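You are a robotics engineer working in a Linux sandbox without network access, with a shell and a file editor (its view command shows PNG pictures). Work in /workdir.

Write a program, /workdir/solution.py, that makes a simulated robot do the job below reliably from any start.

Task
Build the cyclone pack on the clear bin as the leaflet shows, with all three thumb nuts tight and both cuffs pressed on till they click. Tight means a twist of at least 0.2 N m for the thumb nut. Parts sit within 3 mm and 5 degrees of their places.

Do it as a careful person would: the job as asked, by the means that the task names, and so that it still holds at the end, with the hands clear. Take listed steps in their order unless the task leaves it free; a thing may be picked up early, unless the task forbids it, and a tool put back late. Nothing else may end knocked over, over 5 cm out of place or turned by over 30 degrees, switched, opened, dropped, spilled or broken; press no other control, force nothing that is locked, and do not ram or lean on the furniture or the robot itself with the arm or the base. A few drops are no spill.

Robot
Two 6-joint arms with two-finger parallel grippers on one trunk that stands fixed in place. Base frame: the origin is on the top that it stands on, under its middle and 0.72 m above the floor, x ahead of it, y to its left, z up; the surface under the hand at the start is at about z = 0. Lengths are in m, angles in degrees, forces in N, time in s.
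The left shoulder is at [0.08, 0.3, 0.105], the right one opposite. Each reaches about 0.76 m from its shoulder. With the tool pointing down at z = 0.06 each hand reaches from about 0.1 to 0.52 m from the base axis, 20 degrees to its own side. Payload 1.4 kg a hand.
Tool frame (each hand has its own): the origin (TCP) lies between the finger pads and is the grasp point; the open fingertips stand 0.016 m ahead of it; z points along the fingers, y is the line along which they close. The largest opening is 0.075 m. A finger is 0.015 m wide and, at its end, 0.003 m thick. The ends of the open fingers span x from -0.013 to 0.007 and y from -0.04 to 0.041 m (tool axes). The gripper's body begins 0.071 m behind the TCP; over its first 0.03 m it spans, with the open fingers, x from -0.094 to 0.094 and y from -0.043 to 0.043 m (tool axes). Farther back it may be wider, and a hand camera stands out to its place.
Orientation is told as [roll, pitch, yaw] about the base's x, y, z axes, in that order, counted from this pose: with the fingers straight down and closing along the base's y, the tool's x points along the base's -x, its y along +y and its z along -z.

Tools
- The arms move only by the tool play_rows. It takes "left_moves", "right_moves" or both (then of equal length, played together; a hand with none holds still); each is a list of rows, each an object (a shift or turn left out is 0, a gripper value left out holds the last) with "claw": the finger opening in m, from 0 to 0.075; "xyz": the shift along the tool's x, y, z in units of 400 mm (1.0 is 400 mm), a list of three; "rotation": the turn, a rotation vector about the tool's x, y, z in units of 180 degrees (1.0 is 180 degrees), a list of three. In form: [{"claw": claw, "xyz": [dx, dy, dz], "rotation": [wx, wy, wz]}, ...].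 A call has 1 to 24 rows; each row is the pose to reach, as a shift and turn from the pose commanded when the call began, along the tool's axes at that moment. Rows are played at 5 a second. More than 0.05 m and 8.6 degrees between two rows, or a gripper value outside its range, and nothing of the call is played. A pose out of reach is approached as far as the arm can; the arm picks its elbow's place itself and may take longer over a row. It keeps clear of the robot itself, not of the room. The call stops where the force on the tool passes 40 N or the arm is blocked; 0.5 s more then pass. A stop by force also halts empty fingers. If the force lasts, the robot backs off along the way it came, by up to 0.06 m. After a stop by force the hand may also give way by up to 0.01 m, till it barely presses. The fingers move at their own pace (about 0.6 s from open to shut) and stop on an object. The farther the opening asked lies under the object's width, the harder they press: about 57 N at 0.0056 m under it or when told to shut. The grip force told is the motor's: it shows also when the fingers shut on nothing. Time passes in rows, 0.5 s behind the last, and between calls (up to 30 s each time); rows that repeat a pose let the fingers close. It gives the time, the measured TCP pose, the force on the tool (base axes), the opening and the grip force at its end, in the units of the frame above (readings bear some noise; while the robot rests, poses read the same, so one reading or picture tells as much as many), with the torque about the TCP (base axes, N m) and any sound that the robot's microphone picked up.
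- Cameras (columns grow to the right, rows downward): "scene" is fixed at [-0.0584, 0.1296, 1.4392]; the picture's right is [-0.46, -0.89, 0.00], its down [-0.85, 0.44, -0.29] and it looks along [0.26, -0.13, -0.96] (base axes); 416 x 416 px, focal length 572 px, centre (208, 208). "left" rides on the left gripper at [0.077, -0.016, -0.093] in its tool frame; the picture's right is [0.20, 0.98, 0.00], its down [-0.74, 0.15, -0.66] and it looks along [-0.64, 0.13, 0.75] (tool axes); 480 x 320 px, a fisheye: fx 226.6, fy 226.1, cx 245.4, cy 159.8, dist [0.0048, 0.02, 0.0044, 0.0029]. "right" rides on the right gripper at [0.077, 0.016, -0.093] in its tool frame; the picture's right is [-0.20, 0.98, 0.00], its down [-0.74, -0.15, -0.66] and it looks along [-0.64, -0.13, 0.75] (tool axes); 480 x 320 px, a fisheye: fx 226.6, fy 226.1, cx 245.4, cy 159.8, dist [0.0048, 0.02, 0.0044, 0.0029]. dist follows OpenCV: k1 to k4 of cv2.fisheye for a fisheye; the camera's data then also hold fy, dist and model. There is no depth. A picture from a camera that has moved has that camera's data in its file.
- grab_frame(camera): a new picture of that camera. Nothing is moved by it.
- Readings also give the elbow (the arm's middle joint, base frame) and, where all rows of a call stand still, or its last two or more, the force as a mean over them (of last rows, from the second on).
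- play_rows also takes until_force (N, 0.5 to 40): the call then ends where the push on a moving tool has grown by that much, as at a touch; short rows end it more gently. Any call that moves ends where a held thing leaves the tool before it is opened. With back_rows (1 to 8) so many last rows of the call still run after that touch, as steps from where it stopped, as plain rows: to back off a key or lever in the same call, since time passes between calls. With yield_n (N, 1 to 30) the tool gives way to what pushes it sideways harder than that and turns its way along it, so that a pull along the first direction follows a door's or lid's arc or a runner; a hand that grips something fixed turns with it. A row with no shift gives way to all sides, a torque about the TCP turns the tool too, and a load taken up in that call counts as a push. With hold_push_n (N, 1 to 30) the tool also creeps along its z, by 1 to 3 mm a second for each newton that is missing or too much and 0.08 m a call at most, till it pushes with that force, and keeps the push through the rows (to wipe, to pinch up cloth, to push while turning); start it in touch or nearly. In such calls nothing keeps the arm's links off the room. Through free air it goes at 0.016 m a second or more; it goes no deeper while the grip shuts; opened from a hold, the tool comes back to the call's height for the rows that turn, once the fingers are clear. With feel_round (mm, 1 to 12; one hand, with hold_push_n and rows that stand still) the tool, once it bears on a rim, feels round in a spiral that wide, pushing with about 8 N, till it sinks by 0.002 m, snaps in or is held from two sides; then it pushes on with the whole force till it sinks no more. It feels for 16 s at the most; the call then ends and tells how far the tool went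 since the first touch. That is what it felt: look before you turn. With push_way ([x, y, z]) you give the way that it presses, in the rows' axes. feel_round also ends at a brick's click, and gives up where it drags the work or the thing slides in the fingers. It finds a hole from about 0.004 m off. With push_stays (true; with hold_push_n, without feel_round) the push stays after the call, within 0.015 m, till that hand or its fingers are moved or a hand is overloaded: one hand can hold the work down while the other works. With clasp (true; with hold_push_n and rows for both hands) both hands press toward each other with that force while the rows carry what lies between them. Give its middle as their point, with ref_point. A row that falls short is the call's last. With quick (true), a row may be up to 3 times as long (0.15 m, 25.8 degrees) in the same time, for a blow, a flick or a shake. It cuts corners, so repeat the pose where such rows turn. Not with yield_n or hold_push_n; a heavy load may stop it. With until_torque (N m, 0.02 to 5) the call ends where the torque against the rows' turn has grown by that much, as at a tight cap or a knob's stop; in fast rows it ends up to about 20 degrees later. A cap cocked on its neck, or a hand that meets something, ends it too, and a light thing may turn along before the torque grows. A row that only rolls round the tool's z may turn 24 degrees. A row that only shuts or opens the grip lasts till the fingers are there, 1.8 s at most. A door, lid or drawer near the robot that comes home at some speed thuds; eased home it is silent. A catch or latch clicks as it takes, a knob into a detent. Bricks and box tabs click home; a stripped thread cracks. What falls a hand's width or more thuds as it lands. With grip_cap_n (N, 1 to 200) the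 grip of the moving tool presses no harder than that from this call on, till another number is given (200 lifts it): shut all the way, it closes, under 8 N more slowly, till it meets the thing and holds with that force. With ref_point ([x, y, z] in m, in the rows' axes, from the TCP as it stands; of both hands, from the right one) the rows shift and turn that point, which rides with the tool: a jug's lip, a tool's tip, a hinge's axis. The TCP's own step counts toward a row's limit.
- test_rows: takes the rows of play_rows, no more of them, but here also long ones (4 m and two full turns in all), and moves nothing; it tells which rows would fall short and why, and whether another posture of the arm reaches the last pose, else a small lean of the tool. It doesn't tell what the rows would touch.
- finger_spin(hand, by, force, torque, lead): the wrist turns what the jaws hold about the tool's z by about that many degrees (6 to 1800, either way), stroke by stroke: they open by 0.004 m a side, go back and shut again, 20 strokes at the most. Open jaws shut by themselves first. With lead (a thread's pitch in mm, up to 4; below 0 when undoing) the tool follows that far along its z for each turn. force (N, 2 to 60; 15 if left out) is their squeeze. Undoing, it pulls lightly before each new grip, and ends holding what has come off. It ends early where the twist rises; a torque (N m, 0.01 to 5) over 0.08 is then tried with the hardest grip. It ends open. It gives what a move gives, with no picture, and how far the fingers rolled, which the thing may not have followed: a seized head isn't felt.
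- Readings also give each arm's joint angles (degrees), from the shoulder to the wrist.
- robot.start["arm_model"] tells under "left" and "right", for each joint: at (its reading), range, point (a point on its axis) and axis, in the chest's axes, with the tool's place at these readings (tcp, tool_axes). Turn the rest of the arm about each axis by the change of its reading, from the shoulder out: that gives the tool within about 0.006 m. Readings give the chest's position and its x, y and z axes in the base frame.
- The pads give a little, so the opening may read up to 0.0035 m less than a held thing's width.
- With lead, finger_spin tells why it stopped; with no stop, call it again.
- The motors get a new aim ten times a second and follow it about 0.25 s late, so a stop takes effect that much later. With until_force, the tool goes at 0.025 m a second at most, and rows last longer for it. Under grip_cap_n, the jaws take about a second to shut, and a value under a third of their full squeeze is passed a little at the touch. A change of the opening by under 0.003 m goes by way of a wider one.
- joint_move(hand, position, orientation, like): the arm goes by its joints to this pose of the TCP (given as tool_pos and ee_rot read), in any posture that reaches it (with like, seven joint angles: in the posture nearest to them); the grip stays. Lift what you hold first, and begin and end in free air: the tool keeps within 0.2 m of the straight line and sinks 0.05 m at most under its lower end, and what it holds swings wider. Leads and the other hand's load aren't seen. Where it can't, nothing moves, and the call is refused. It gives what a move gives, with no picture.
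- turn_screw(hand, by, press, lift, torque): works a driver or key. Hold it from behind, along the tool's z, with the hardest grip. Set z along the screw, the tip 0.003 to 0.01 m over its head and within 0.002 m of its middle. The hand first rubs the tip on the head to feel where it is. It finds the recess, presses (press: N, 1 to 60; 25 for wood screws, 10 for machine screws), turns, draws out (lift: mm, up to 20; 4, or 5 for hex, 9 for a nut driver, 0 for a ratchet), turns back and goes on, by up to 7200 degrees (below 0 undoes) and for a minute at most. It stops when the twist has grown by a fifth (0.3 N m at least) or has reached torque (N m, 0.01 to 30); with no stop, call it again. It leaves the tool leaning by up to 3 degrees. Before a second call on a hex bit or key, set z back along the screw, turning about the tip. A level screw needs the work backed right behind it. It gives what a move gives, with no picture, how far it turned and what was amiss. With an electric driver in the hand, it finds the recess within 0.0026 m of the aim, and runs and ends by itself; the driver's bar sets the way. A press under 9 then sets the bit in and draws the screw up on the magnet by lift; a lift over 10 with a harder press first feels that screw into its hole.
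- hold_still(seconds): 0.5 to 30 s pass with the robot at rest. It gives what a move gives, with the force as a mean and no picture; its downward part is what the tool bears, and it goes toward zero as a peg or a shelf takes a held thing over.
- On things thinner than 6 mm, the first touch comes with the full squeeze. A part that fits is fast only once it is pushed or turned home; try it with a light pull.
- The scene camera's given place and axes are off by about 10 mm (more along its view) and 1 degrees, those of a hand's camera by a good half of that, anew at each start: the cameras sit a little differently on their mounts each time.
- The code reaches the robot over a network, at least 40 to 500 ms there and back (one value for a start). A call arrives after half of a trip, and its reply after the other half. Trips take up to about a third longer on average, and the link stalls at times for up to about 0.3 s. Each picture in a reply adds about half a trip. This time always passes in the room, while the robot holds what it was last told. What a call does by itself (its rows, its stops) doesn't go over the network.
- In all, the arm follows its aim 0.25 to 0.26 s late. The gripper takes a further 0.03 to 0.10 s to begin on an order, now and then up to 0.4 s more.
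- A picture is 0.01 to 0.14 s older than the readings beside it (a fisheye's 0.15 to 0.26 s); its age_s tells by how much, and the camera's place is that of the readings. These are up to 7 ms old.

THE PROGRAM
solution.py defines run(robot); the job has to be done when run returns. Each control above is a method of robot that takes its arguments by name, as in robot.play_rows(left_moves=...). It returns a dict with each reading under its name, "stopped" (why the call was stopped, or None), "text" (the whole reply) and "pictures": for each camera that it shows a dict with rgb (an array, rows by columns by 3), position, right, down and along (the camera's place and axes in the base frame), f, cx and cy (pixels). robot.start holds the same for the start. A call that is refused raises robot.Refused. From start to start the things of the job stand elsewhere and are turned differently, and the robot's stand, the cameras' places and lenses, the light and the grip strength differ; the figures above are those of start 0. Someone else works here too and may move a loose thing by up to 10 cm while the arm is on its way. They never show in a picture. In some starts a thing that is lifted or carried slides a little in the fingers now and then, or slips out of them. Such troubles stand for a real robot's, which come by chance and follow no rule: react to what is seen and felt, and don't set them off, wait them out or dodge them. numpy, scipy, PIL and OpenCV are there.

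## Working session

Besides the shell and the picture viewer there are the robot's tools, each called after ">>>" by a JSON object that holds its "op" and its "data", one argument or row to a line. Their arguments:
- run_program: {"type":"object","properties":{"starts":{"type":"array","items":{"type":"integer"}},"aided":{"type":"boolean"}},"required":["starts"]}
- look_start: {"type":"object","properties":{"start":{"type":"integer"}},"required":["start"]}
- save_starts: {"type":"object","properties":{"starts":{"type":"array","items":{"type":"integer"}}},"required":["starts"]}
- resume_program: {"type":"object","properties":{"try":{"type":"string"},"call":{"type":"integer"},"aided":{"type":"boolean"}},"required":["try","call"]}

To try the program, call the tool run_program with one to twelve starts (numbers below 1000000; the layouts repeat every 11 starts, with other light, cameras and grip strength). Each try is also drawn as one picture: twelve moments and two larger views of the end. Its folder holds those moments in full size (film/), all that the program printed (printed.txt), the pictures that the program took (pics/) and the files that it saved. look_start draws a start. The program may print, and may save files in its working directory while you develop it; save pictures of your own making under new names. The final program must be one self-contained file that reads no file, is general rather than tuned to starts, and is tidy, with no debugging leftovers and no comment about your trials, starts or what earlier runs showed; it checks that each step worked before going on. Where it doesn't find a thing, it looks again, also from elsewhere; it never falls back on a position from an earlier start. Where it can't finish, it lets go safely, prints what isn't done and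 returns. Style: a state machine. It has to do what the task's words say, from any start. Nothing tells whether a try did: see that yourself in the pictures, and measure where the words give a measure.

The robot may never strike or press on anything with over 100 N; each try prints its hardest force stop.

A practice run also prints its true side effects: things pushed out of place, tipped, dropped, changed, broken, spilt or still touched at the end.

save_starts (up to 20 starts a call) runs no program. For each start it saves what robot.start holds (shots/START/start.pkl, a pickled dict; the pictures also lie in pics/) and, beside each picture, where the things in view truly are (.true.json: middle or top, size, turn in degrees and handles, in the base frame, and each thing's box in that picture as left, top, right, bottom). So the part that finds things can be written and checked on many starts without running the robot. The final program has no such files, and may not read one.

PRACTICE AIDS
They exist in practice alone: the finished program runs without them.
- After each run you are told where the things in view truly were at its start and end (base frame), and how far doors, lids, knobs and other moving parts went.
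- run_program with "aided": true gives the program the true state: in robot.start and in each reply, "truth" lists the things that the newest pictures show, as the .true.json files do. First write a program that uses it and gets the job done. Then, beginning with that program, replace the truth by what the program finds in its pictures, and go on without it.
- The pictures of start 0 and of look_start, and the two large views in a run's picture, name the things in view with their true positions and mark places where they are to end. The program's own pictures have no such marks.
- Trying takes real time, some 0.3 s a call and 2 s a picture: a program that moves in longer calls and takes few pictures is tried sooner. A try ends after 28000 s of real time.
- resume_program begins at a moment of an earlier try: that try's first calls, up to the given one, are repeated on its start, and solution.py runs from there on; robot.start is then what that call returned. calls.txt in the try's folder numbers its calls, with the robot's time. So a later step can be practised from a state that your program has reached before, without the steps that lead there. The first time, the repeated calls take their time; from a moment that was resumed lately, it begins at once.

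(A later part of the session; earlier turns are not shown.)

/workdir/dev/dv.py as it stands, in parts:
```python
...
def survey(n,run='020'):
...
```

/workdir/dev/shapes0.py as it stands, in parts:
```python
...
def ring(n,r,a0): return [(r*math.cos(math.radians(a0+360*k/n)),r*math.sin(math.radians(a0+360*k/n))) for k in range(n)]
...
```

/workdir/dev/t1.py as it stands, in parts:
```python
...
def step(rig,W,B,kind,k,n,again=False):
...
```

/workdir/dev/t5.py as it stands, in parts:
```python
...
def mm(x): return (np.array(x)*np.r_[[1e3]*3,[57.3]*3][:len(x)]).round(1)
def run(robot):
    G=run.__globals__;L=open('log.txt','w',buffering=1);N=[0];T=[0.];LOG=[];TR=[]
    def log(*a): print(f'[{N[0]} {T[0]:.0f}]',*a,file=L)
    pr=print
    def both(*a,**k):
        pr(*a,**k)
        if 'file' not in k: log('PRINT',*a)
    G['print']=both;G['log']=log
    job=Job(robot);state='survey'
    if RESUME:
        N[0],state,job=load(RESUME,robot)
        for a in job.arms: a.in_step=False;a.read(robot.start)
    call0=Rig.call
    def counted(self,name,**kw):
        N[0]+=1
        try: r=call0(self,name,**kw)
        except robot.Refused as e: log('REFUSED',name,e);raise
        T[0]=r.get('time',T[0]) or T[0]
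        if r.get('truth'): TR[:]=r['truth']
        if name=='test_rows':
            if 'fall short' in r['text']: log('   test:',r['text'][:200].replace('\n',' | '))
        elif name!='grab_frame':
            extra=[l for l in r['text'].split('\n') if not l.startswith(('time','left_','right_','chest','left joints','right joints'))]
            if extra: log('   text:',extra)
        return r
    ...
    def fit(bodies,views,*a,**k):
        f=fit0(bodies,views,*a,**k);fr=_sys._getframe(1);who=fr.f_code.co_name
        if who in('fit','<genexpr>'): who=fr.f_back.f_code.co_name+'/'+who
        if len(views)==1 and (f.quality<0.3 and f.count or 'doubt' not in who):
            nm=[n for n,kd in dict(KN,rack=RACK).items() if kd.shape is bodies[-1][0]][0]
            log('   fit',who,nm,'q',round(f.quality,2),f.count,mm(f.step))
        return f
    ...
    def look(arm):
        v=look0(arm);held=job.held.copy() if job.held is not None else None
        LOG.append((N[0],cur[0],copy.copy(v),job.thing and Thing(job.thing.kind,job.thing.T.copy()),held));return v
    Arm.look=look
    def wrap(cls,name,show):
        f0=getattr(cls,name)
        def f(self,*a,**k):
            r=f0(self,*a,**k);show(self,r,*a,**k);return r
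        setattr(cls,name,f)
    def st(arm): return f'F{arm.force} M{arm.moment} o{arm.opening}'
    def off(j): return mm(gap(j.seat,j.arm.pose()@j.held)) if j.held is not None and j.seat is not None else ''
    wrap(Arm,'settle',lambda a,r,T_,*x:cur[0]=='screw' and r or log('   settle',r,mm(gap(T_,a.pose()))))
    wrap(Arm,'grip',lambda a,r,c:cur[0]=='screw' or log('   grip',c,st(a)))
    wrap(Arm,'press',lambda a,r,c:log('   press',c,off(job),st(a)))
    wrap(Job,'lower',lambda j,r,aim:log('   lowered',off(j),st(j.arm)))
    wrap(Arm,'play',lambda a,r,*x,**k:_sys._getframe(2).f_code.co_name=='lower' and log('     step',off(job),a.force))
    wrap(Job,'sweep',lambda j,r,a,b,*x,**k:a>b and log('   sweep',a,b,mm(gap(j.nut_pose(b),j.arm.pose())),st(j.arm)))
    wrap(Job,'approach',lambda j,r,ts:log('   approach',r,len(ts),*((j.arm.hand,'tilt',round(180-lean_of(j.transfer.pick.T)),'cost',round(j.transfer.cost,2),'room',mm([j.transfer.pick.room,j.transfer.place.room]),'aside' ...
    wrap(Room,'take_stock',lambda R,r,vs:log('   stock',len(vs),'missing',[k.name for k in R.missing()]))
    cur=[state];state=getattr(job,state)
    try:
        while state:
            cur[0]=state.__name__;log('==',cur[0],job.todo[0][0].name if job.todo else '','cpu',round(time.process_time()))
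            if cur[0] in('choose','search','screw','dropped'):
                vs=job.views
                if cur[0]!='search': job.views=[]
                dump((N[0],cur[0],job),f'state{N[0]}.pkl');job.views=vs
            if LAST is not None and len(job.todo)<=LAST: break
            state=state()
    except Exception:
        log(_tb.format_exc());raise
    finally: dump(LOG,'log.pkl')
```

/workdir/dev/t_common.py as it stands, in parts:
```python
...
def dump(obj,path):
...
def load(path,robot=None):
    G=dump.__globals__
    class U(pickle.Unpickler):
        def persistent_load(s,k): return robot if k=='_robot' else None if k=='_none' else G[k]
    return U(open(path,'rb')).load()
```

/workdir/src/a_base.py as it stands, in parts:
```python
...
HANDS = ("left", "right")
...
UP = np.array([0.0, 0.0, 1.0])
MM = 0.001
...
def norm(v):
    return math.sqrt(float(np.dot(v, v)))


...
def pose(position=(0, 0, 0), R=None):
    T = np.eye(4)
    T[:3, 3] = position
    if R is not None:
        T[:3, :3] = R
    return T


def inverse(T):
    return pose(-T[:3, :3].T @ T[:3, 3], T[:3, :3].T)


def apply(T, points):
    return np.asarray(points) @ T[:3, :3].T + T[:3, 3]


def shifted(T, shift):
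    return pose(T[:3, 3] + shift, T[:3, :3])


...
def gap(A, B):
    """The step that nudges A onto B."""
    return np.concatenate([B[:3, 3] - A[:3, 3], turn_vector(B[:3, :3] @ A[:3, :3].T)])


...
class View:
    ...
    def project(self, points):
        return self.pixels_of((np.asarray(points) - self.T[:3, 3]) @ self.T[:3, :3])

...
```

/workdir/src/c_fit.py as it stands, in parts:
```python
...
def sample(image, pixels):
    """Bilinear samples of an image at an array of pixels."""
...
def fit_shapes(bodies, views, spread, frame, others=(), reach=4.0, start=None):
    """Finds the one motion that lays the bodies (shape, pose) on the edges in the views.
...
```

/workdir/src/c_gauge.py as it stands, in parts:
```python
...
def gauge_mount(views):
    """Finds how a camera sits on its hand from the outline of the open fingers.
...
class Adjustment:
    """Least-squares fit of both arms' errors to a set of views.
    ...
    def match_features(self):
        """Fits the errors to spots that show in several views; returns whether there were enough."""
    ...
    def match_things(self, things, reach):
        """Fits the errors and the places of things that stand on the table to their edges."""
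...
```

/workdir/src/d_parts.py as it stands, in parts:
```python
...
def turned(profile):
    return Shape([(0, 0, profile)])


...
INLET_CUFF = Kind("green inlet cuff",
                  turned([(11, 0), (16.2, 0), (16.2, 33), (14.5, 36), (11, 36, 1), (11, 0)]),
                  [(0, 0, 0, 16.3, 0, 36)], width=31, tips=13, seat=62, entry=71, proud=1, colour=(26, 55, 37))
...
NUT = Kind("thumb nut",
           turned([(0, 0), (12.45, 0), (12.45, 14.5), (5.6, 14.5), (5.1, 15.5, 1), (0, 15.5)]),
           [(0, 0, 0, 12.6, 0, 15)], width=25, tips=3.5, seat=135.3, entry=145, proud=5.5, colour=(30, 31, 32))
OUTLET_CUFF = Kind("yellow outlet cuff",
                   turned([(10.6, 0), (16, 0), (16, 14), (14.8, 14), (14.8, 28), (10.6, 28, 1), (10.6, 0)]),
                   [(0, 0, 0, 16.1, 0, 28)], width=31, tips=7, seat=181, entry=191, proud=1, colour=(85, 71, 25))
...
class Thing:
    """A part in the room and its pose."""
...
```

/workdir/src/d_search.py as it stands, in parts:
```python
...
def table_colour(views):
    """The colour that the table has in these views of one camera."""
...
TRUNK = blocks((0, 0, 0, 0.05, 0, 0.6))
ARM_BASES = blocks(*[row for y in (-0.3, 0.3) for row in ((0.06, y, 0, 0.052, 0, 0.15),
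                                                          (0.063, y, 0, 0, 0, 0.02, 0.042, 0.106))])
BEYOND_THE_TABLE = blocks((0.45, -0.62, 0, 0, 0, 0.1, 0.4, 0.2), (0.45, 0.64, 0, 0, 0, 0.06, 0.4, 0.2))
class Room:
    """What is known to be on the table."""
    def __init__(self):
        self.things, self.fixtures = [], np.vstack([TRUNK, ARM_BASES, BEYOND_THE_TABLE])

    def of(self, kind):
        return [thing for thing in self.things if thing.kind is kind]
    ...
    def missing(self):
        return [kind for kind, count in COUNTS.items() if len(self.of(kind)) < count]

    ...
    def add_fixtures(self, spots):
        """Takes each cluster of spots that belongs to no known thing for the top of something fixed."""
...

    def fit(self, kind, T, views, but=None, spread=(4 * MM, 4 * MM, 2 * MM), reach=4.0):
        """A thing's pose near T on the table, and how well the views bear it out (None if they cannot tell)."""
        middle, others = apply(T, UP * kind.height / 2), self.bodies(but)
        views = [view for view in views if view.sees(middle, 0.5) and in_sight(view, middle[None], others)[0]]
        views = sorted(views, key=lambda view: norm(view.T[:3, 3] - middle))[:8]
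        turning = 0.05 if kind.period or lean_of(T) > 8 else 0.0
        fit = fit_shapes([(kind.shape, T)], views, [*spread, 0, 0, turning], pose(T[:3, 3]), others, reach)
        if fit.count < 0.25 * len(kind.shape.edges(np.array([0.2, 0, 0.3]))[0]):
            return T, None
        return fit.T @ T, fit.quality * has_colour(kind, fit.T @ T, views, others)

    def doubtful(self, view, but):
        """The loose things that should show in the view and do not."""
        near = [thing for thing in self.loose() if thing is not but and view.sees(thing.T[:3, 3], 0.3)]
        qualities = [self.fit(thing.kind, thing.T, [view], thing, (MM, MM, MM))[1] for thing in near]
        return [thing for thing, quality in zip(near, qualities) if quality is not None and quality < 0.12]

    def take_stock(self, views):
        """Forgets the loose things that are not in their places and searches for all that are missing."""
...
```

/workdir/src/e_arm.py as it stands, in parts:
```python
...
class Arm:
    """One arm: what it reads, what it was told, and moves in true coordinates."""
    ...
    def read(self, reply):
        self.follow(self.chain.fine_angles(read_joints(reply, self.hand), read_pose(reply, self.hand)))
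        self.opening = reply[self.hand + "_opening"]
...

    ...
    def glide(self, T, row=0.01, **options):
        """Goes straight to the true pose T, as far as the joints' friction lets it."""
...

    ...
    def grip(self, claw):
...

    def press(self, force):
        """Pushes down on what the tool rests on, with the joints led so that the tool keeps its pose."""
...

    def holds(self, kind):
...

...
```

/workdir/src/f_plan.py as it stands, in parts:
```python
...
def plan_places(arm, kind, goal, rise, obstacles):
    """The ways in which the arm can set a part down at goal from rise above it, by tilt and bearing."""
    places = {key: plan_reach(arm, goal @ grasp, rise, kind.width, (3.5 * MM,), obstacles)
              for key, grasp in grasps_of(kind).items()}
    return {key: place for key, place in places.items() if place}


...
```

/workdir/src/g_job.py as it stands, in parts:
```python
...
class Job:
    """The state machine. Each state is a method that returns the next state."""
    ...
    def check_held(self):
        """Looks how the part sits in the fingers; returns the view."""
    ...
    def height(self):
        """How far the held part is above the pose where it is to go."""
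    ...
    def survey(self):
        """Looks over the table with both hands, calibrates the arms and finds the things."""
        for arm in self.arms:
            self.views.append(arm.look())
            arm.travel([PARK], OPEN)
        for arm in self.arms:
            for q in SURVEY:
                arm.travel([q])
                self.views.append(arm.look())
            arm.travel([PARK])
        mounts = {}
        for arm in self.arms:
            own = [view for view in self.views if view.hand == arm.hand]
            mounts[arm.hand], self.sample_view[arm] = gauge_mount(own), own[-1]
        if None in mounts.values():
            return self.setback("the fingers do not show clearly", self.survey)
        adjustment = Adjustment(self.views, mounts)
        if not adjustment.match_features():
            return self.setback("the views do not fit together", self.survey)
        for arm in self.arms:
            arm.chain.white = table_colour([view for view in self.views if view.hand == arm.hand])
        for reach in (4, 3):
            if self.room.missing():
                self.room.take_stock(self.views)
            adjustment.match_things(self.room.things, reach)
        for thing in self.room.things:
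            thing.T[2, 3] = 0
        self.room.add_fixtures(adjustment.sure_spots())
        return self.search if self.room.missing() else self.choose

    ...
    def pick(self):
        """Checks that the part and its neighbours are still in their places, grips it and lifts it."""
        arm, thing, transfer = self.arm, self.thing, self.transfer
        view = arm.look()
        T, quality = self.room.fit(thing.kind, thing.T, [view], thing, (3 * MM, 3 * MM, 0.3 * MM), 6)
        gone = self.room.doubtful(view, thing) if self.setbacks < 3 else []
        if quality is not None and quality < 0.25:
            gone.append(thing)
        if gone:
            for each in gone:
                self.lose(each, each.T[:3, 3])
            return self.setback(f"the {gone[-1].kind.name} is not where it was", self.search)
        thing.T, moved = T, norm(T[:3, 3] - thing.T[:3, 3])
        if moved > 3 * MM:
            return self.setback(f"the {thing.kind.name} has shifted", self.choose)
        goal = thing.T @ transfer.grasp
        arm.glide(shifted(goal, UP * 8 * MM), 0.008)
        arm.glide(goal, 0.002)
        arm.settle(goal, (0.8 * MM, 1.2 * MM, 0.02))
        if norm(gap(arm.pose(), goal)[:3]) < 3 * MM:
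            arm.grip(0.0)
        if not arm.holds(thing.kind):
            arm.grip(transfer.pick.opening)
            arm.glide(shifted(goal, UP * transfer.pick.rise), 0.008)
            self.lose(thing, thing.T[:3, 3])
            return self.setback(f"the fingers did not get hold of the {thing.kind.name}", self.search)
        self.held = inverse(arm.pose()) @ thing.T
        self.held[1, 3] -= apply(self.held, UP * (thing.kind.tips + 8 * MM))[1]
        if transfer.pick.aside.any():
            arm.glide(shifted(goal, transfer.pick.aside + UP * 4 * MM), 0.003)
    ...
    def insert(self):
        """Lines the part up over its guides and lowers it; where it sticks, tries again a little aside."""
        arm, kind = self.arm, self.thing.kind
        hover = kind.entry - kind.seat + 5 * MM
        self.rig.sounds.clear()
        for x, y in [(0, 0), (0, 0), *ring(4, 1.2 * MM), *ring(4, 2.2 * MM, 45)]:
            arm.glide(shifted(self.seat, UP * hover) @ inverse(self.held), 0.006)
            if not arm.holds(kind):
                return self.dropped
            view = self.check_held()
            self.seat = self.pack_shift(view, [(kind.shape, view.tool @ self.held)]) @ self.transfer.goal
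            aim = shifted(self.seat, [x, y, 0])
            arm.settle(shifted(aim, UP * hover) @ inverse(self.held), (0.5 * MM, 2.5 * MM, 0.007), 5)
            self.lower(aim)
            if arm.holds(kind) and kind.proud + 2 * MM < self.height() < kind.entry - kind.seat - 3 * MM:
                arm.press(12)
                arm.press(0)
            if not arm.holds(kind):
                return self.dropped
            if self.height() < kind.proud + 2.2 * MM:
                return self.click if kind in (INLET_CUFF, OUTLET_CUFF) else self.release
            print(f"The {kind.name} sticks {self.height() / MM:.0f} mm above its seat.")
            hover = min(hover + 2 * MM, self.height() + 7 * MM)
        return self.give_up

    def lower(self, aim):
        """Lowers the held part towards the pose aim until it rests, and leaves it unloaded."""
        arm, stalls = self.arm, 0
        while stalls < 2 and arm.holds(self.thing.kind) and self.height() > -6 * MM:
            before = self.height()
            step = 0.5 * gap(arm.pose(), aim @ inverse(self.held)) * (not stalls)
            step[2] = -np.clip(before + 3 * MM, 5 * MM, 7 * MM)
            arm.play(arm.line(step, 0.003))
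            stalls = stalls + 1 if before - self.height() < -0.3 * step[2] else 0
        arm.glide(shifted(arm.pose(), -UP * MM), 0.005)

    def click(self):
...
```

View /workdir/v/a.png

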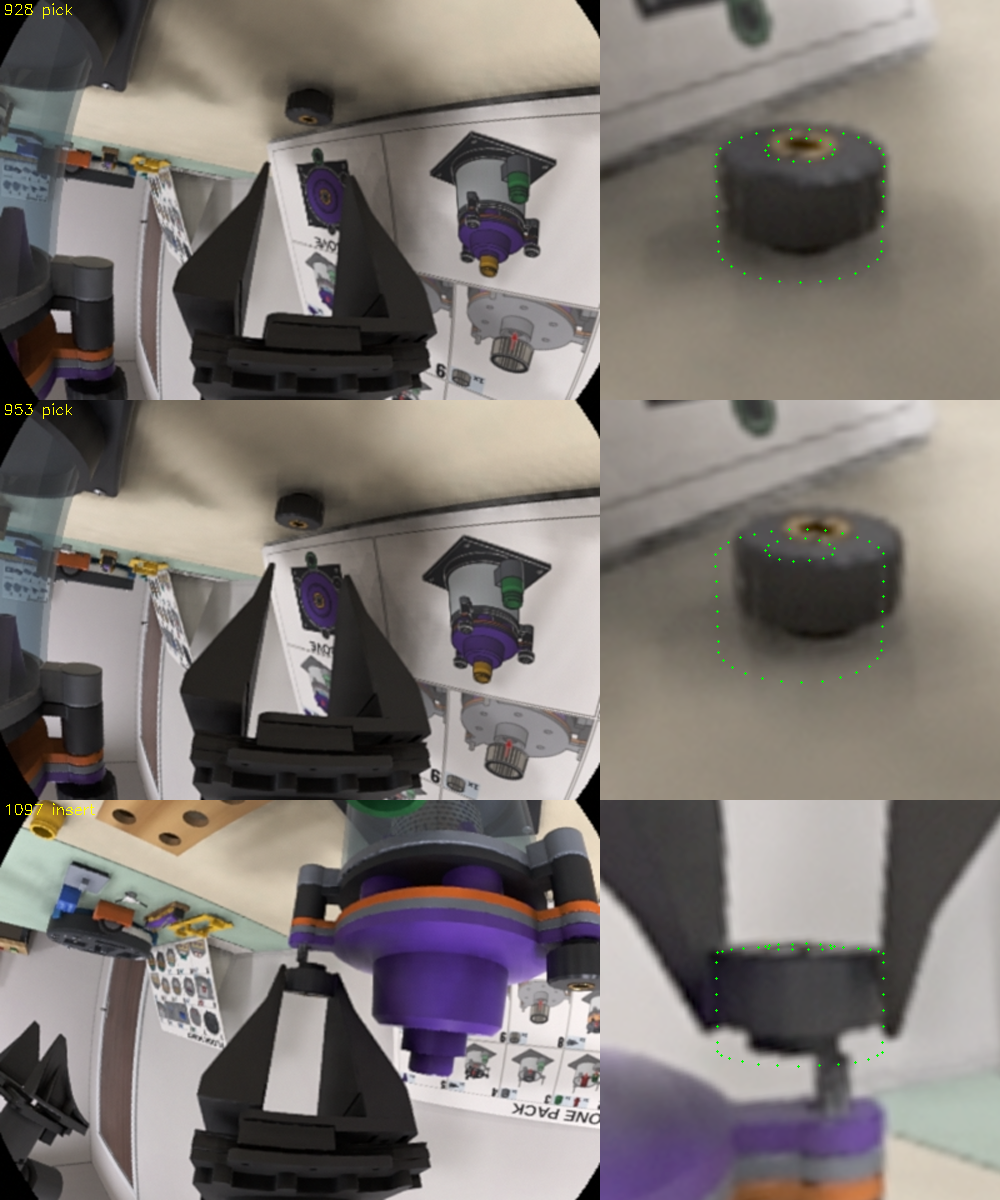

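```bash
cd /workdir; cat > dev/q1.py <<'E'
exec(open('/workdir/dev/dv.py').read())
L=load('/workdir/runs/021_start0/log.pkl')
for n,state,v,th,held in L:
    if state=='pick':
        k=th.kind;pts=apply(th.T,[(x,y,k.tips+4*MM) for x,y in ring(8,0.4*k.width)])
        c=np.median(sample(v.rgb,v.project(pts))/v.chain.white,axis=0);miss=np.log((c+0.05)/(np.array(k.colour)/100+0.05))
        print(n,k.name,c.round(2),round(miss.mean(),2),round(norm(miss-miss.mean()),2),v.chain.white)
for r,h in [(12.45,0),(6.5,3),(7,3),(7.5,3),(7,3.5),(7.5,3.5),(7,4),(7.5,4),(8,4),(7,2.5)]:
    S=turned([(0, 0), (r,0),(r,h+1e-3),(12.45, h+1e-3), (12.45, 14.5), (5.6, 14.5), (5.1, 15.5, 1), (0, 15.5)]);out=[]
    for n,state,v,th,held in L:
        if th is not None and th.kind is NUT and n in(637,643,647,763,772,928,1093,1097,1105,1136):
            T=th.T if held is None else v.tool@held
            f=fit_shapes([(S,T)],[v],[2*MM,2*MM,2*MM,0.01,0.01,0],T);out.append(f.quality)
    print(r,h,np.round(out,2),np.mean(out).round(3))
E
python3 dev/q1.py
```

```text
85 red dust tube [0.61 0.23 0.22] -0.08 0.02 [175.5 168.  156. ]
117 green inlet cuff [0.25 0.53 0.35] -0.04 0.01 [187. 169. 154.]
153 mesh shroud [0.5  0.55 0.65] -0.17 0.09 [175.5 168.  156. ]
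189 black cone carrier [0.18 0.19 0.21] -0.01 0.03 [175.5 168.  156. ]
225 black cone carrier [0.16 0.17 0.19] -0.09 0.02 [175.5 168.  156. ]
261 black cone carrier [0.18 0.19 0.22] 0.01 0.02 [175.5 168.  156. ]
292 purple cone [0.4  0.31 0.74] 0.1 0.03 [175.5 168.  156. ]
322 purple cone [0.31 0.22 0.56] -0.16 0.04 [175.5 168.  156. ]
350 purple cone [0.39 0.29 0.68] 0.04 0.01 [175.5 168.  156. ]
378 purple cone [0.35 0.27 0.6 ] -0.05 0.04 [187. 169. 154.]
411 purple cone [0.4  0.31 0.69] 0.06 0.02 [175.5 168.  156. ]
447 purple cone [0.33 0.25 0.53] -0.13 0.08 [187. 169. 154.]
480 orange gasket [0.77 0.37 0.15] -0.14 0.08 [187. 169. 154.]
507 grey vortex plate [0.35 0.39 0.48] -0.03 0.02 [175.5 168.  156. ]
536 white pleated filter [0.38 0.4  0.44] -0.17 0.02 [175.5 168.  156. ]
564 blue foam sleeve [0.19 0.39 0.6 ] -0.09 0.05 [175.5 168.  156. ]
593 purple filter lid [0.42 0.27 0.88] 0.16 0.08 [175.5 168.  156. ]
637 thumb nut [0.24 0.26 0.27] -0.16 0.02 [187. 169. 154.]
763 thumb nut [0.17 0.18 0.18] -0.47 0.02 [187. 169. 154.]
928 thumb nut [0.12 0.12 0.12] -0.74 0.04 [187. 169. 154.]
953 thumb nut [0.13 0.13 0.13] -0.71 0.05 [187. 169. 154.]
978 thumb nut [0.14 0.14 0.14] -0.63 0.04 [187. 169. 154.]
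1003 thumb nut [0.13 0.13 0.12] -0.72 0.05 [187. 169. 154.]
1006 thumb nut [0.13 0.13 0.13] -0.7 0.02 [187. 169. 154.]
1031 thumb nut [0.12 0.12 0.12] -0.74 0.05 [187. 169. 154.]
1056 thumb nut [0.12 0.12 0.12] -0.75 0.07 [187. 169. 154.]
1081 thumb nut [0.14 0.14 0.13] -0.66 0.05 [187. 169. 154.]
1084 thumb nut [0.13 0.14 0.14] -0.66 0.03 [187. 169. 154.]
1328 yellow outlet cuff [0.89 0.75 0.23] 0.01 0.09 [175.5 168.  156. ]
12.45 0 [0.64 0.49 0.46 0.39 0.39 0.45 0.38 0.38 0.42 0.55] 0.456
6.5 3 [0.65 0.64 0.5  0.37 0.47 0.51 0.26 0.38 0.46 0.48] 0.472
7 3 [0.65 0.64 0.5  0.37 0.46 0.5  0.22 0.39 0.49 0.53] 0.475
7.5 3 [0.65 0.64 0.5  0.38 0.45 0.47 0.26 0.42 0.48 0.53] 0.477
7 3.5 [0.72 0.7  0.51 0.41 0.49 0.52 0.19 0.45 0.49 0.47] 0.496
7.5 3.5 [0.72 0.7  0.51 0.42 0.51 0.52 0.37 0.48 0.45 0.48] 0.516
7 4 [0.78 0.74 0.53 0.45 0.5  0.52 0.34 0.48 0.4  0.39] 0.513
7.5 4 [0.78 0.75 0.52 0.39 0.46 0.48 0.33 0.47 0.37 0.39] 0.492
8 4 [0.78 0.72 0.5  0.36 0.41 0.45 0.32 0.48 0.39 0.34] 0.476
7 2.5 [0.58 0.56 0.48 0.3  0.46 0.49 0.25 0.34 0.46 0.54] 0.446
```

```bash
cd /workdir; python3 - <<'E'
import re
def sub(path,a,b,n=1):
    s=open(path).read();assert s.count(a)>=1,(path,a);open(path,'w').write(s.replace(a,b) if n==0 else s.replace(a,b,n))
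sub('src/d_parts.py','turned([(0, 0), (12.45, 0), (12.45, 14.5), (5.6, 14.5), (5.1, 15.5, 1), (0, 15.5)])','turned([(0, 0), (7.3, 0), (7.3, 3.8), (12.45, 3.8), (12.45, 14.5), (5.6, 14.5), (5.1, 15.5, 1), (0, 15.5)])')
sub('src/d_parts.py','colour=(30, 31, 32)','colour=(22, 23, 24)')
sub('src/f_plan.py','''    return {key: place for key, place in places.items() if place}
''','''    for (tilt, _), place in places.items():
        if place and goal[2, 3] > 0:
            place.cost += max(0, tilt - 32) / 4
    return {key: place for key, place in places.items() if place}
''')
sub('src/d_search.py','''    def fit(self, kind, T, views, but=None, spread=(4 * MM, 4 * MM, 2 * MM), reach=4.0):''','''    def fit(self, kind, T, views, but=None, spread=4 * MM, reach=4.0):''')
sub('src/d_search.py','''[*spread, 0, 0, turning], pose(T[:3, 3]), others, reach)''','''[spread, spread, self.height_doubt, 0, 0, turning], pose(T[:3, 3]),
                         others, reach)''')
sub('src/d_search.py','thing, (MM, MM, MM))','thing, MM)',0)
sub('src/d_search.py','''        self.things, self.fixtures = [], np.vstack([TRUNK, ARM_BASES, BEYOND_THE_TABLE])
''','''        self.things, self.fixtures = [], np.vstack([TRUNK, ARM_BASES, BEYOND_THE_TABLE])
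        self.height_doubt = 2 * MM
''')
sub('src/g_job.py','thing, (3 * MM, 3 * MM, 0.3 * MM), 6)','thing, 3 * MM, 6)')
sub('src/g_job.py','''        self.room.add_fixtures(''','''        self.room.height_doubt = 0.4 * MM
        self.room.add_fixtures(''')
sub('src/g_job.py','''        arm.settle(goal, (0.8 * MM, 1.2 * MM, 0.02))
        if norm(gap(arm.pose(), goal)[:3]) < 3 * MM:
            arm.grip(0.0)
''','''        if arm.settle(goal, (0.9 * MM, 1.4 * MM, 0.02), 3) or arm.settle(goal, (2 * MM, 2.5 * MM, 0.03), 6):
            arm.grip(0.0)
''')
sub('src/g_job.py','''            arm.glide(shifted(self.seat, UP * hover) @ inverse(self.held), 0.006)
            if not arm.holds(kind):
''','''            if self.height() > hover + 15 * MM:
                self.check_held()
            if not hover - 3 * MM < self.height() < hover + 8 * MM:
                arm.glide(shifted(self.seat, UP * hover) @ inverse(self.held), 0.006)
            if not arm.holds(kind):
''')
sub('src/g_job.py','''            self.lower(aim)
            if arm.holds(kind) and kind.proud + 2 * MM < self.height() < kind.entry - kind.seat - 3 * MM:
                arm.press(12)
                arm.press(0)
            if not arm.holds(kind):
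                return self.dropped
            if self.height() < kind.proud + 2.2 * MM:
                return self.click if kind in (INLET_CUFF, OUTLET_CUFF) else self.release
            print(f"The {kind.name} sticks {self.height() / MM:.0f} mm above its seat.")
''','''            lowest = self.lower(aim)
            if arm.holds(kind) and kind.proud + 1.8 * MM < lowest < kind.entry - kind.seat - 3 * MM:
                arm.press(10)
                lowest = self.height() + MM
                arm.press(0)
            if not arm.holds(kind):
                return self.dropped
            if lowest < kind.proud + 1.8 * MM:
                return self.click if kind in (INLET_CUFF, OUTLET_CUFF) else self.release
            print(f"The {kind.name} sticks {lowest / MM:.0f} mm above its seat.")
''')
sub('src/g_job.py','''until it rests, and leaves it unloaded."""''','''until it rests, and leaves it unloaded; returns its height."""''')
sub('src/g_job.py','''        arm.glide(shifted(arm.pose(), -UP * MM), 0.005)
''','''        lowest = self.height()
        arm.glide(shifted(arm.pose(), -UP * MM), 0.005)
        return lowest
''')
sub('src/g_job.py','''            step = 0.5 * gap(arm.pose(), aim @ inverse(self.held)) * (not stalls)
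            step[2] = -np.clip(before + 3 * MM, 5 * MM, 7 * MM)
''','''            step = 0.5 * gap(arm.pose(), aim @ inverse(self.held)) * (not stalls)
            step[2] = -4 * MM if stalls else -np.clip(before + 3 * MM, 5 * MM, 7 * MM)
''')
# wrapper
sub('dev/t5.py',"'left joints','right joints'))]","'left joints','right joints','stops so far'))]")
sub('dev/t5.py',"""        if len(views)==1 and (f.quality<0.3 and f.count or 'doubt' not in who):""","""        if 'check_held' in who: HF.append(f)
        elif len(views)==1 and (f.quality<0.3 and f.count or 'doubt' not in who):""")
sub('dev/t5.py',"LOG=[];TR=[]","LOG=[];TR=[];HF=[];ST=[]")
sub('dev/t5.py',"""    wrap(Arm,'settle',lambda a,r,T_,*x:cur[0]=='screw' and r or log('   settle',r,mm(gap(T_,a.pose()))))""",
"""    def held_log(j,r):
        b=max(HF[1:],key=lambda f:f.quality);log('   held',j.thing.kind.name,'q',round(HF[0].quality,2),mm(HF[0].step),*(('SLID' if b.quality>HF[0].quality+0.06 else 'alt',round(b.quality,2),mm(b.step)) if b.quality>HF[0].quality+0.03 else ()),'o',j.arm.opening);HF.clear()
    wrap(Job,'check_held',held_log)
    settle0=Arm.settle
    def settle(a,T_,*x):
        ST[:]=[T_,mm(gap(T_,a.pose())[:3])];r=settle0(a,T_,*x)
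        if not(cur[0]=='screw' and r): log('   settle',r,*ST[1:],mm(gap(T_,a.pose()))[3:])
        return r
    Arm.settle=settle
    wrap(Arm,'play',lambda a,r,*x,**k:_sys._getframe(2).f_code.co_name=='settle' and ST.append(mm(gap(ST[0],a.pose())[:3])))
    wrap(Arm,'play',lambda a,r,*x,**k:QS.append((N[0],cur[0],a.hand,a.q.copy(),a.command.copy(),a.force.copy(),a.moment.copy(),a.opening,a.claw)))""")
sub('dev/t5.py',"HF=[];","HF=[];QS=[];")
sub('dev/t5.py',"""wrap(Arm,'play',lambda a,r,*x,**k:_sys._getframe(2).f_code.co_name=='lower' and""","""wrap(Arm,'play',lambda a,r,*x,**k:_sys._getframe(4).f_code.co_name=='lower' and""")
sub('dev/t5.py',"""    wrap(Job,'lower',lambda j,r,aim:log('   lowered',off(j),st(j.arm)))""","""    wrap(Job,'lower',lambda j,r,aim:log('   lowered',round(r*1e3,1),off(j),st(j.arm)))""")
sub('dev/t5.py',"'cpu',round(time.process_time()))","'cpu',round(time.process_time()),'MB',__import__('resource').getrusage(0).ru_maxrss//1024)")
sub('dev/t5.py',"finally: dump(LOG,'log.pkl')","finally: dump(QS,'qs.pkl')")
sub('dev/t5.py',"LOG.append((N[0],cur[0],copy.copy(v),job.thing and Thing(job.thing.kind,job.thing.T.copy()),held));return v","dump((N[0],cur[0],v,job.thing and Thing(job.thing.kind,job.thing.T.copy()),held),f'views/{N[0]}.pkl');return v")
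sub('dev/t5.py',"    job=Job(robot);state='survey'","    job=Job(robot);state='survey';_os.makedirs('views',exist_ok=True)")
E
cat dev/t5.py | sed -n 30,62p | cut -c1-150; cat dev/p4.py | head -30
```

```text
    Rig.call=counted
    fit0=fit_shapes
    def fit(bodies,views,*a,**k):
        f=fit0(bodies,views,*a,**k);fr=_sys._getframe(1);who=fr.f_code.co_name
        if who in('fit','<genexpr>'): who=fr.f_back.f_code.co_name+'/'+who
        if 'check_held' in who: HF.append(f)
        elif len(views)==1 and (f.quality<0.3 and f.count or 'doubt' not in who):
            nm=[n for n,kd in dict(KN,rack=RACK).items() if kd.shape is bodies[-1][0]][0]
            log('   fit',who,nm,'q',round(f.quality,2),f.count,mm(f.step))
        return f
    G['fit_shapes']=fit
    look0=Arm.look
    def look(arm):
        v=look0(arm);held=job.held.copy() if job.held is not None else None
        dump((N[0],cur[0],v,job.thing and Thing(job.thing.kind,job.thing.T.copy()),held),f'views/{N[0]}.pkl');return v
    Arm.look=look
    def wrap(cls,name,show):
        f0=getattr(cls,name)
        def f(self,*a,**k):
            r=f0(self,*a,**k);show(self,r,*a,**k);return r
        setattr(cls,name,f)
    def st(arm): return f'F{arm.force} M{arm.moment} o{arm.opening}'
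    def off(j): return mm(gap(j.seat,j.arm.pose()@j.held)) if j.held is not None and j.seat is not None else ''
    def held_log(j,r):
        b=max(HF[1:],key=lambda f:f.quality);log('   held',j.thing.kind.name,'q',round(HF[0].quality,2),mm(HF[0].step),*(('SLID' if b.quality>HF[0].qu
    wrap(Job,'check_held',held_log)
    settle0=Arm.settle
    def settle(a,T_,*x):
        ST[:]=[T_,mm(gap(T_,a.pose())[:3])];r=settle0(a,T_,*x)
        if not(cur[0]=='screw' and r): log('   settle',r,*ST[1:],mm(gap(T_,a.pose()))[3:])
        return r
    Arm.settle=settle
    wrap(Arm,'play',lambda a,r,*x,**k:_sys._getframe(2).f_code.co_name=='settle' and ST.append(mm(gap(ST[0],a.pose())[:3])))
from dv import *
for n in eval(sys.argv[1]):
    arms,V,W,A=load(f'dev/ba{n}.pkl');t0=time.time()
    for h in HANDS: arms[h].chain.white=table_colour([v for v in V if v.hand==h])
    R=Room()
    for reach in (4,3):
        if R.missing(): R.take_stock(V)
        print(n,'missing',[k.name for k in R.missing()]);A.match_things(R.things,reach)
    for t in R.things: t.T[2,3]=0
    R.add_fixtures(A.sure_spots())
    if n==5 and R.missing(): R.things.append(Thing(NUT,pose([0.3307,-0.1161,0])))
    dump((arms,V,R,A),f'dev/bc{n}.pkl')
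```

```bash
cd /workdir; python3 - <<'E'
s=open('dev/t5.py').read()
L=[l for l in s.split('\n') if not l.startswith("    wrap(Arm,'play'")]
i=[k for k,l in enumerate(L) if l.startswith("    wrap(Job,'sweep'")][0]
L[i:i]=["    def played(a,r,*x,**k):",
"        who=_sys._getframe(2).f_code.co_name;QS.append((N[0],cur[0],who,a.hand,a.q.copy(),a.command.copy(),a.force.copy(),a.moment.copy(),a.opening,a.claw))",
"        if who=='settle': ST.append(mm(gap(ST[0],a.pose())[:3]))",
"        if who=='lower': log('     step',off(job),a.force)",
"    wrap(Arm,'play',played)"]
open('dev/t5.py','w').write('\n'.join(L))
E
cat > dev/q2.py <<'E'
exec(open('/workdir/dev/dv.py').read())
import resource
def mem(t): print(t,resource.getrusage(0).ru_maxrss//1024,round(time.process_time(),1),flush=True)
mem('start')
arms,V,W=survey(0);mem('loaded')
mounts={h:gauge_mount([v for v in V if v.hand==h]) for h in HANDS};mem('mount')
A=Adjustment(V,mounts);mem('adj');A.match_features();mem('feat')
for h in HANDS: arms[h].chain.white=table_colour([v for v in V if v.hand==h])
R=Room();R.take_stock(V);mem('stock');A.match_things(R.things,4);mem('things');A.match_things(R.things,3);mem('things');print([k.name for k in R.missing()])
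E
python3 dev/q2.py; cat src/c_gauge.py
```

```text
start 94 0.6
loaded 111 0.6
mount 201 1.3
adj 201 1.3
feat 201 7.6
stock 477 24.6
things 477 27.4
things 477 30.1
[]


# ---------------------------------------------------------------- self-calibration

FINGER_EDGES = np.array([[(6.67, 3.41, 12), (6.93, 7.44, -11.81)], [(6.93, 7.44, -11.81), (6.9, 21.37, -45)],
                         [(-54.67, 2.53, -40), (-11.01, -0.37, 8)]]) * MM


def pixel_slopes(view, points):
    """Pixels of points, and how they change with the point (3) and with the camera's pose and lens (10)."""
    pixels = view.project(points)
    by_point = np.stack([(view.project(points + e) - pixels) * 1e6 for e in np.eye(3) * 1e-6], -1)
    by_view = np.empty((len(points), 2, 10))
    by_view[:, :, :3] = -by_point
    by_view[:, :, 3:6] = cross_rows(by_point, (points - view.T[:3, 3])[:, None, :])
    by_view[:, :, 6:8] = ((pixels - view.lens[2:]) / view.lens[:2])[:, :, None] * np.eye(2)
    by_view[:, :, 8:] = np.eye(2)
    return pixels, by_point, by_view


def gauge_mount(views):
    """Finds how a camera sits on its hand from the outline of the open fingers.

    Returns what this tells about the arm's errors (information matrix, errors), or None.
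    """
    view, chain = views[0], views[0].chain
    light = np.mean([(v.rgb.mean(2) / 180) ** 2.2 for v in views], 0).astype(np.float32)
    half = np.mean([v.opening for v in views]) / 2
    share = np.linspace(0.05, 0.92, 12)[:, None]
    lines = [(edge + [0, half, 0]) * [1, side, 1] for side in (1, -1) for edge in FINGER_EDGES]
    points = np.vstack([a + share * (b - a) for a, b in lines])
    ahead = np.vstack([a + (share + 0.01) * (b - a) for a, b in lines])

    def outline():
        view.recalibrate()
        pixels, _, by_view = pixel_slopes(view, apply(view.tool, points))
        along = (view.project(apply(view.tool, ahead)) - pixels) * np.repeat([-1, 1], len(points) // 2)[:, None]
        normals = np.c_[-along[:, 1], along[:, 0]] / np.linalg.norm(along, axis=1)[:, None]
        return pixels, normals, np.einsum("na,nak->nk", normals, by_view)

    _, normals, _ = outline()
    shifts = np.stack(np.meshgrid(*[np.arange(-24, 25, 2) * MM] * 3), -1).reshape(-1, 1, 3)
    pixels = view.pixels_of(apply(inverse(view.T) @ view.tool, points) - shifts)
    soft = cv2.GaussianBlur(np.log(light + 0.05), (0, 0), 2.0)
    contrast = (sample(soft, pixels + 3 * normals) - sample(soft, pixels - 3 * normals)).mean(1)
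    chain.errors[Chain.MOUNT][:3] += shifts[contrast.argmax(), 0]
    for reach in (6, 5, 3, 3, 3, 3):
        pixels, normals, by_view = outline()
        offsets = np.linspace(-reach, reach, 8 * reach + 1)
        rise = np.diff(sample(light, pixels[:, None] + offsets[:, None] * normals[:, None]), axis=1)
        top = np.maximum(rise - 0.5 * rise.max(1, keepdims=True), 1e-9)
        miss = top @ (offsets[1:] - 0.125) / top.sum(1)
        weight = (rise.max(1) > 0.01) / (0.6 ** 2 + miss ** 2)
        J = by_view @ chain.error_slopes(view.q, view.T)
        J[:, :Chain.MOUNT.start] = J[:, Chain.SAG] = J[:, Chain.BASE.start:] = 0
        H, prior = J.T @ (J * weight[:, None]), Chain.ERROR_SPREAD ** -2.0
        chain.errors += np.linalg.solve(H + np.diag(prior),
                                        J.T @ (weight * miss) - prior * (chain.errors - Chain.ERROR_MEAN))
    for each in views:
        each.recalibrate()
    return (H, chain.errors.copy()) if np.mean(np.abs(miss) < 1.0) > 0.7 else None


def feature_tracks(views):
    """Picture points that show the same spot of the room in three or more views."""
    sift = cv2.SIFT_create(nfeatures=600, contrastThreshold=0.02)
    masks = {view.hand: view for view in views}
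    masks = {hand: cv2.erode(view.free_pixels(), np.ones((9, 9), np.uint8)) for hand, view in masks.items()}
    found = []
    for view in views:
        keys, codes = sift.detectAndCompute(cv2.cvtColor(view.rgb, cv2.COLOR_RGB2GRAY), masks[view.hand])
        pixels = np.array([key.pt for key in keys]).reshape(-1, 2) - 0.25
        codes = np.ones((0, 128), np.float32) if codes is None else codes
        keep = ~view.behind_other_arm(view.T[:3, 3] + view.rays(pixels))
        found.append((pixels[keep], np.sqrt(codes / codes.sum(1, keepdims=True))[keep], view.bearings(pixels[keep])))
    parent = {}

    def root(item):
        while parent.setdefault(item, item) != item:
            parent[item] = parent[parent[item]]
            item = parent[item]
        return item

    for i, (_, codes_i, rays_i) in enumerate(found):
        for j, (_, codes_j, rays_j) in enumerate(found[:i]):
            if min(len(codes_i), len(codes_j)) < 20 or views[i].T[:3, 2] @ views[j].T[:3, 2] < 0.1:
                continue
            distance = 2 - 2 * codes_i @ codes_j.T
            rows = np.arange(len(distance))
            best = distance.argmin(1)
            mutual = distance.argmin(0)[best] == rows
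            first = distance[rows, best]
            distance[rows, best] = 9
            a = rows[mutual & (first < 0.6 * distance.min(1))]
            b = best[a]
            if len(a) < 15:
                continue
            _, inlier = cv2.findEssentialMat(rays_i[a, :2] / rays_i[a, 2:], rays_j[b, :2] / rays_j[b, 2:],
                                             np.eye(3), cv2.USAC_FAST, 0.99, 0.006, 200)
            if inlier is not None and inlier.sum() >= 14:
                for x, y in zip(a[inlier[:, 0] > 0], b[inlier[:, 0] > 0]):
                    parent[root((i, x))] = root((j, y))
    groups = {}
    for item in list(parent):
        groups.setdefault(root(item), []).append(item)
    return [[(i, found[i][0][k]) for i, k in group] for group in groups.values()
            if len(group) >= 3 and len({i for i, _ in group}) == len(group)]


class Adjustment:
    """Least-squares fit of both arms' errors to a set of views.

    Besides the errors, each view has a little slack of its own, and each thing its place and yaw.
    """

    SLACK = np.r_[[0.4 * MM] * 3, [0.0012] * 3]

    def __init__(self, views, mounts):
        self.views, self.mounts = views, mounts
        self.chains = {view.hand: view.chain for view in views}
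        self.slack = np.zeros((len(views), 6))
        self.spots, self.spot_miss = np.zeros((0, 3)), np.inf

    def solve(self, H, b, things=()):
        """One step, given the normal equations for ten numbers a view and four a thing."""
        count, width = len(self.views), len(Chain.ERROR_MEAN)
        first = {hand: 6 * count + width * k for k, hand in enumerate(self.chains)}
        size = 6 * count + width * len(first)
        link = np.zeros((len(b), size + 4 * len(things)))
        link[10 * count:, size:] = np.eye(4 * len(things))
        for i, view in enumerate(self.views):
            link[10 * i:10 * i + 6, 6 * i:6 * i + 6] = np.eye(6)
            link[10 * i:10 * i + 10, first[view.hand]:first[view.hand] + width] = view.chain.error_slopes(view.q, view.T)
        prior = np.r_[np.tile(self.SLACK, count), np.tile(Chain.ERROR_SPREAD, len(first)),
                      np.tile([0.02, 0.02, 0.3 * MM, 0.1], len(things))] ** -2.0
        state = np.r_[self.slack.ravel(), *[c.errors - Chain.ERROR_MEAN for c in self.chains.values()],
                      *[(0, 0, thing.T[2, 3], 0) for thing in things]]
        H, b = link.T @ H @ link + np.diag(prior), link.T @ b - prior * state
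        for hand, chain in self.chains.items():
            part, (known, errors) = slice(first[hand], first[hand] + width), self.mounts[hand]
            H[part, part] += known
            b[part] += known @ (errors - chain.errors)
        change = np.linalg.solve(H, b)
        self.slack += change[:6 * count].reshape(count, 6)
        for hand, chain in self.chains.items():
            chain.errors += change[first[hand]:first[hand] + width]
        for view, slack in zip(self.views, self.slack):
            view.recalibrate()
            view.T = nudged(view.T, slack)
        for thing, step in zip(things, change[size:].reshape(-1, 4)):
            thing.T = nudged(thing.T, np.insert(step, 3, [0, 0]))
        return (link @ change)[:10 * count]

    def match_features(self):
        """Fits the errors to spots that show in several views; returns whether there were enough."""
        tracks = feature_tracks(self.views)
        if len(tracks) < 60:
            return False
        self.view_of = np.array([i for track in tracks for i, _ in track])
        self.spot_of = np.array([k for k, track in enumerate(tracks) for _ in track])
        self.seen = np.array([pixel for track in tracks for _, pixel in track])
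        self.members = [np.flatnonzero(self.view_of == i) for i in range(len(self.views))]
        rays = np.empty((len(self.seen), 3))
        for view, rows in zip(self.views, self.members):
            rays[rows] = view.rays(self.seen[rows])
        eyes = np.array([view.T[:3, 3] for view in self.views])[self.view_of]
        across = np.eye(3) - rays[:, :, None] * rays[:, None, :]
        A, b = np.zeros((len(tracks), 3, 3)), np.zeros((len(tracks), 3))
        np.add.at(A, self.spot_of, across + 0.005 * np.eye(3))
        np.add.at(b, self.spot_of, np.einsum("nij,nj->ni", across, eyes) + 0.005 * (eyes + 0.4 * rays))
        self.spots = np.linalg.solve(A, b[..., None])[..., 0]
        for step in range(26):
            self.step(max(0.5, 20 * 0.8 ** step))
        return np.median(self.spot_miss) < 0.7

    def step(self, scale, things=(), H=0.0, b=0.0):
        """One step on the spots, weighed as if off by scale pixels, and on any further equations."""
        count, spots = len(self.seen), len(self.spots)
        miss, by_point, by_view = np.empty((count, 2)), np.empty((count, 2, 3)), np.empty((count, 2, 10))
        for view, rows in zip(self.views, self.members):
            pixels, by_point[rows], by_view[rows] = pixel_slopes(view, self.spots[self.spot_of[rows]])
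            miss[rows] = self.seen[rows] - pixels
        self.spot_miss = np.linalg.norm(miss, axis=1)
        weight = 1 / np.hypot(scale, self.spot_miss)
        order = np.arange(count + 1)
        Jv = sparse.bsr_matrix((by_view * weight[:, None, None], self.view_of, order),
                               shape=(2 * count, 10 * len(self.views))).tocsr()
        Jp = sparse.bsr_matrix((by_point * weight[:, None, None], self.spot_of, order),
                               shape=(2 * count, 3 * spots)).tocsr()
        r = (miss * weight[:, None]).ravel()
        D = np.tile(100 * np.eye(3), (spots, 1, 1))
        np.add.at(D, self.spot_of, np.einsum("nki,nkj,n->nij", by_point, by_point, weight ** 2))
        self.spot_spread = np.linalg.inv(D)
        spread = sparse.bsr_matrix((self.spot_spread, np.arange(spots), np.arange(spots + 1))).tocsr()
        B = Jv.T @ Jp
        BD = B @ spread
        more = (0, 4 * len(things))
        change = self.solve(H + np.pad((Jv.T @ Jv - BD @ B.T).toarray(), more),
                            b + np.pad(Jv.T @ r - BD @ (Jp.T @ r), more), things)
        self.spots += (spread @ (Jp.T @ r - B.T @ change)).reshape(-1, 3)

    def sure_spots(self):
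        return self.spots[np.trace(self.spot_spread, axis1=1, axis2=2) < 0.008 ** 2]

    def match_things(self, things, reach):
        """Fits the errors and the places of things that stand on the table to their edges."""
        bodies = [(thing.kind.shape, thing.T) for thing in things]
        traces = []
        for i, view in enumerate(self.views):
            for k, (shape, T) in enumerate(bodies):
                if view.sees(T[:3, 3], 0.45):
                    trace = Trace(view, shape, T, bodies[:k] + bodies[k + 1:], reach)
                    traces += [(i, k, trace)] * (len(trace.points) >= 6)
            view.gradient = None
        size = 10 * len(self.views) + 4 * len(things)
        for width in (0.6 * reach, 0.4 * reach, 1.2, 0.9, 0.7):
            H, b = np.zeros((size, size)), np.zeros(size)
            for i, k, trace in traces:
                T = things[k].T
                points = apply(T, trace.points)
                pixels, by_point, by_view = pixel_slopes(trace.view, points)
                miss, weight = trace.match(((pixels - trace.pixels) * trace.normals).sum(1), width)
                across = np.einsum("na,nak->nk", trace.normals, by_point)
                spin = cross_rows(points - T[:3, 3], across)[:, 2] * bool(things[k].kind.period)
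                J = np.c_[np.einsum("na,nak->nk", trace.normals, by_view), across, spin]
                weight = weight * min(0.5, 40 / len(miss)) / max(0.6, 0.6 * width) ** 2
                own = np.r_[10 * i:10 * i + 10, 10 * len(self.views) + 4 * k + np.arange(4)]
                H[np.ix_(own, own)] += J.T @ (J * weight[:, None])
                b[own] += J.T @ (weight * miss)
            self.step(0.5, things, H, b)
```

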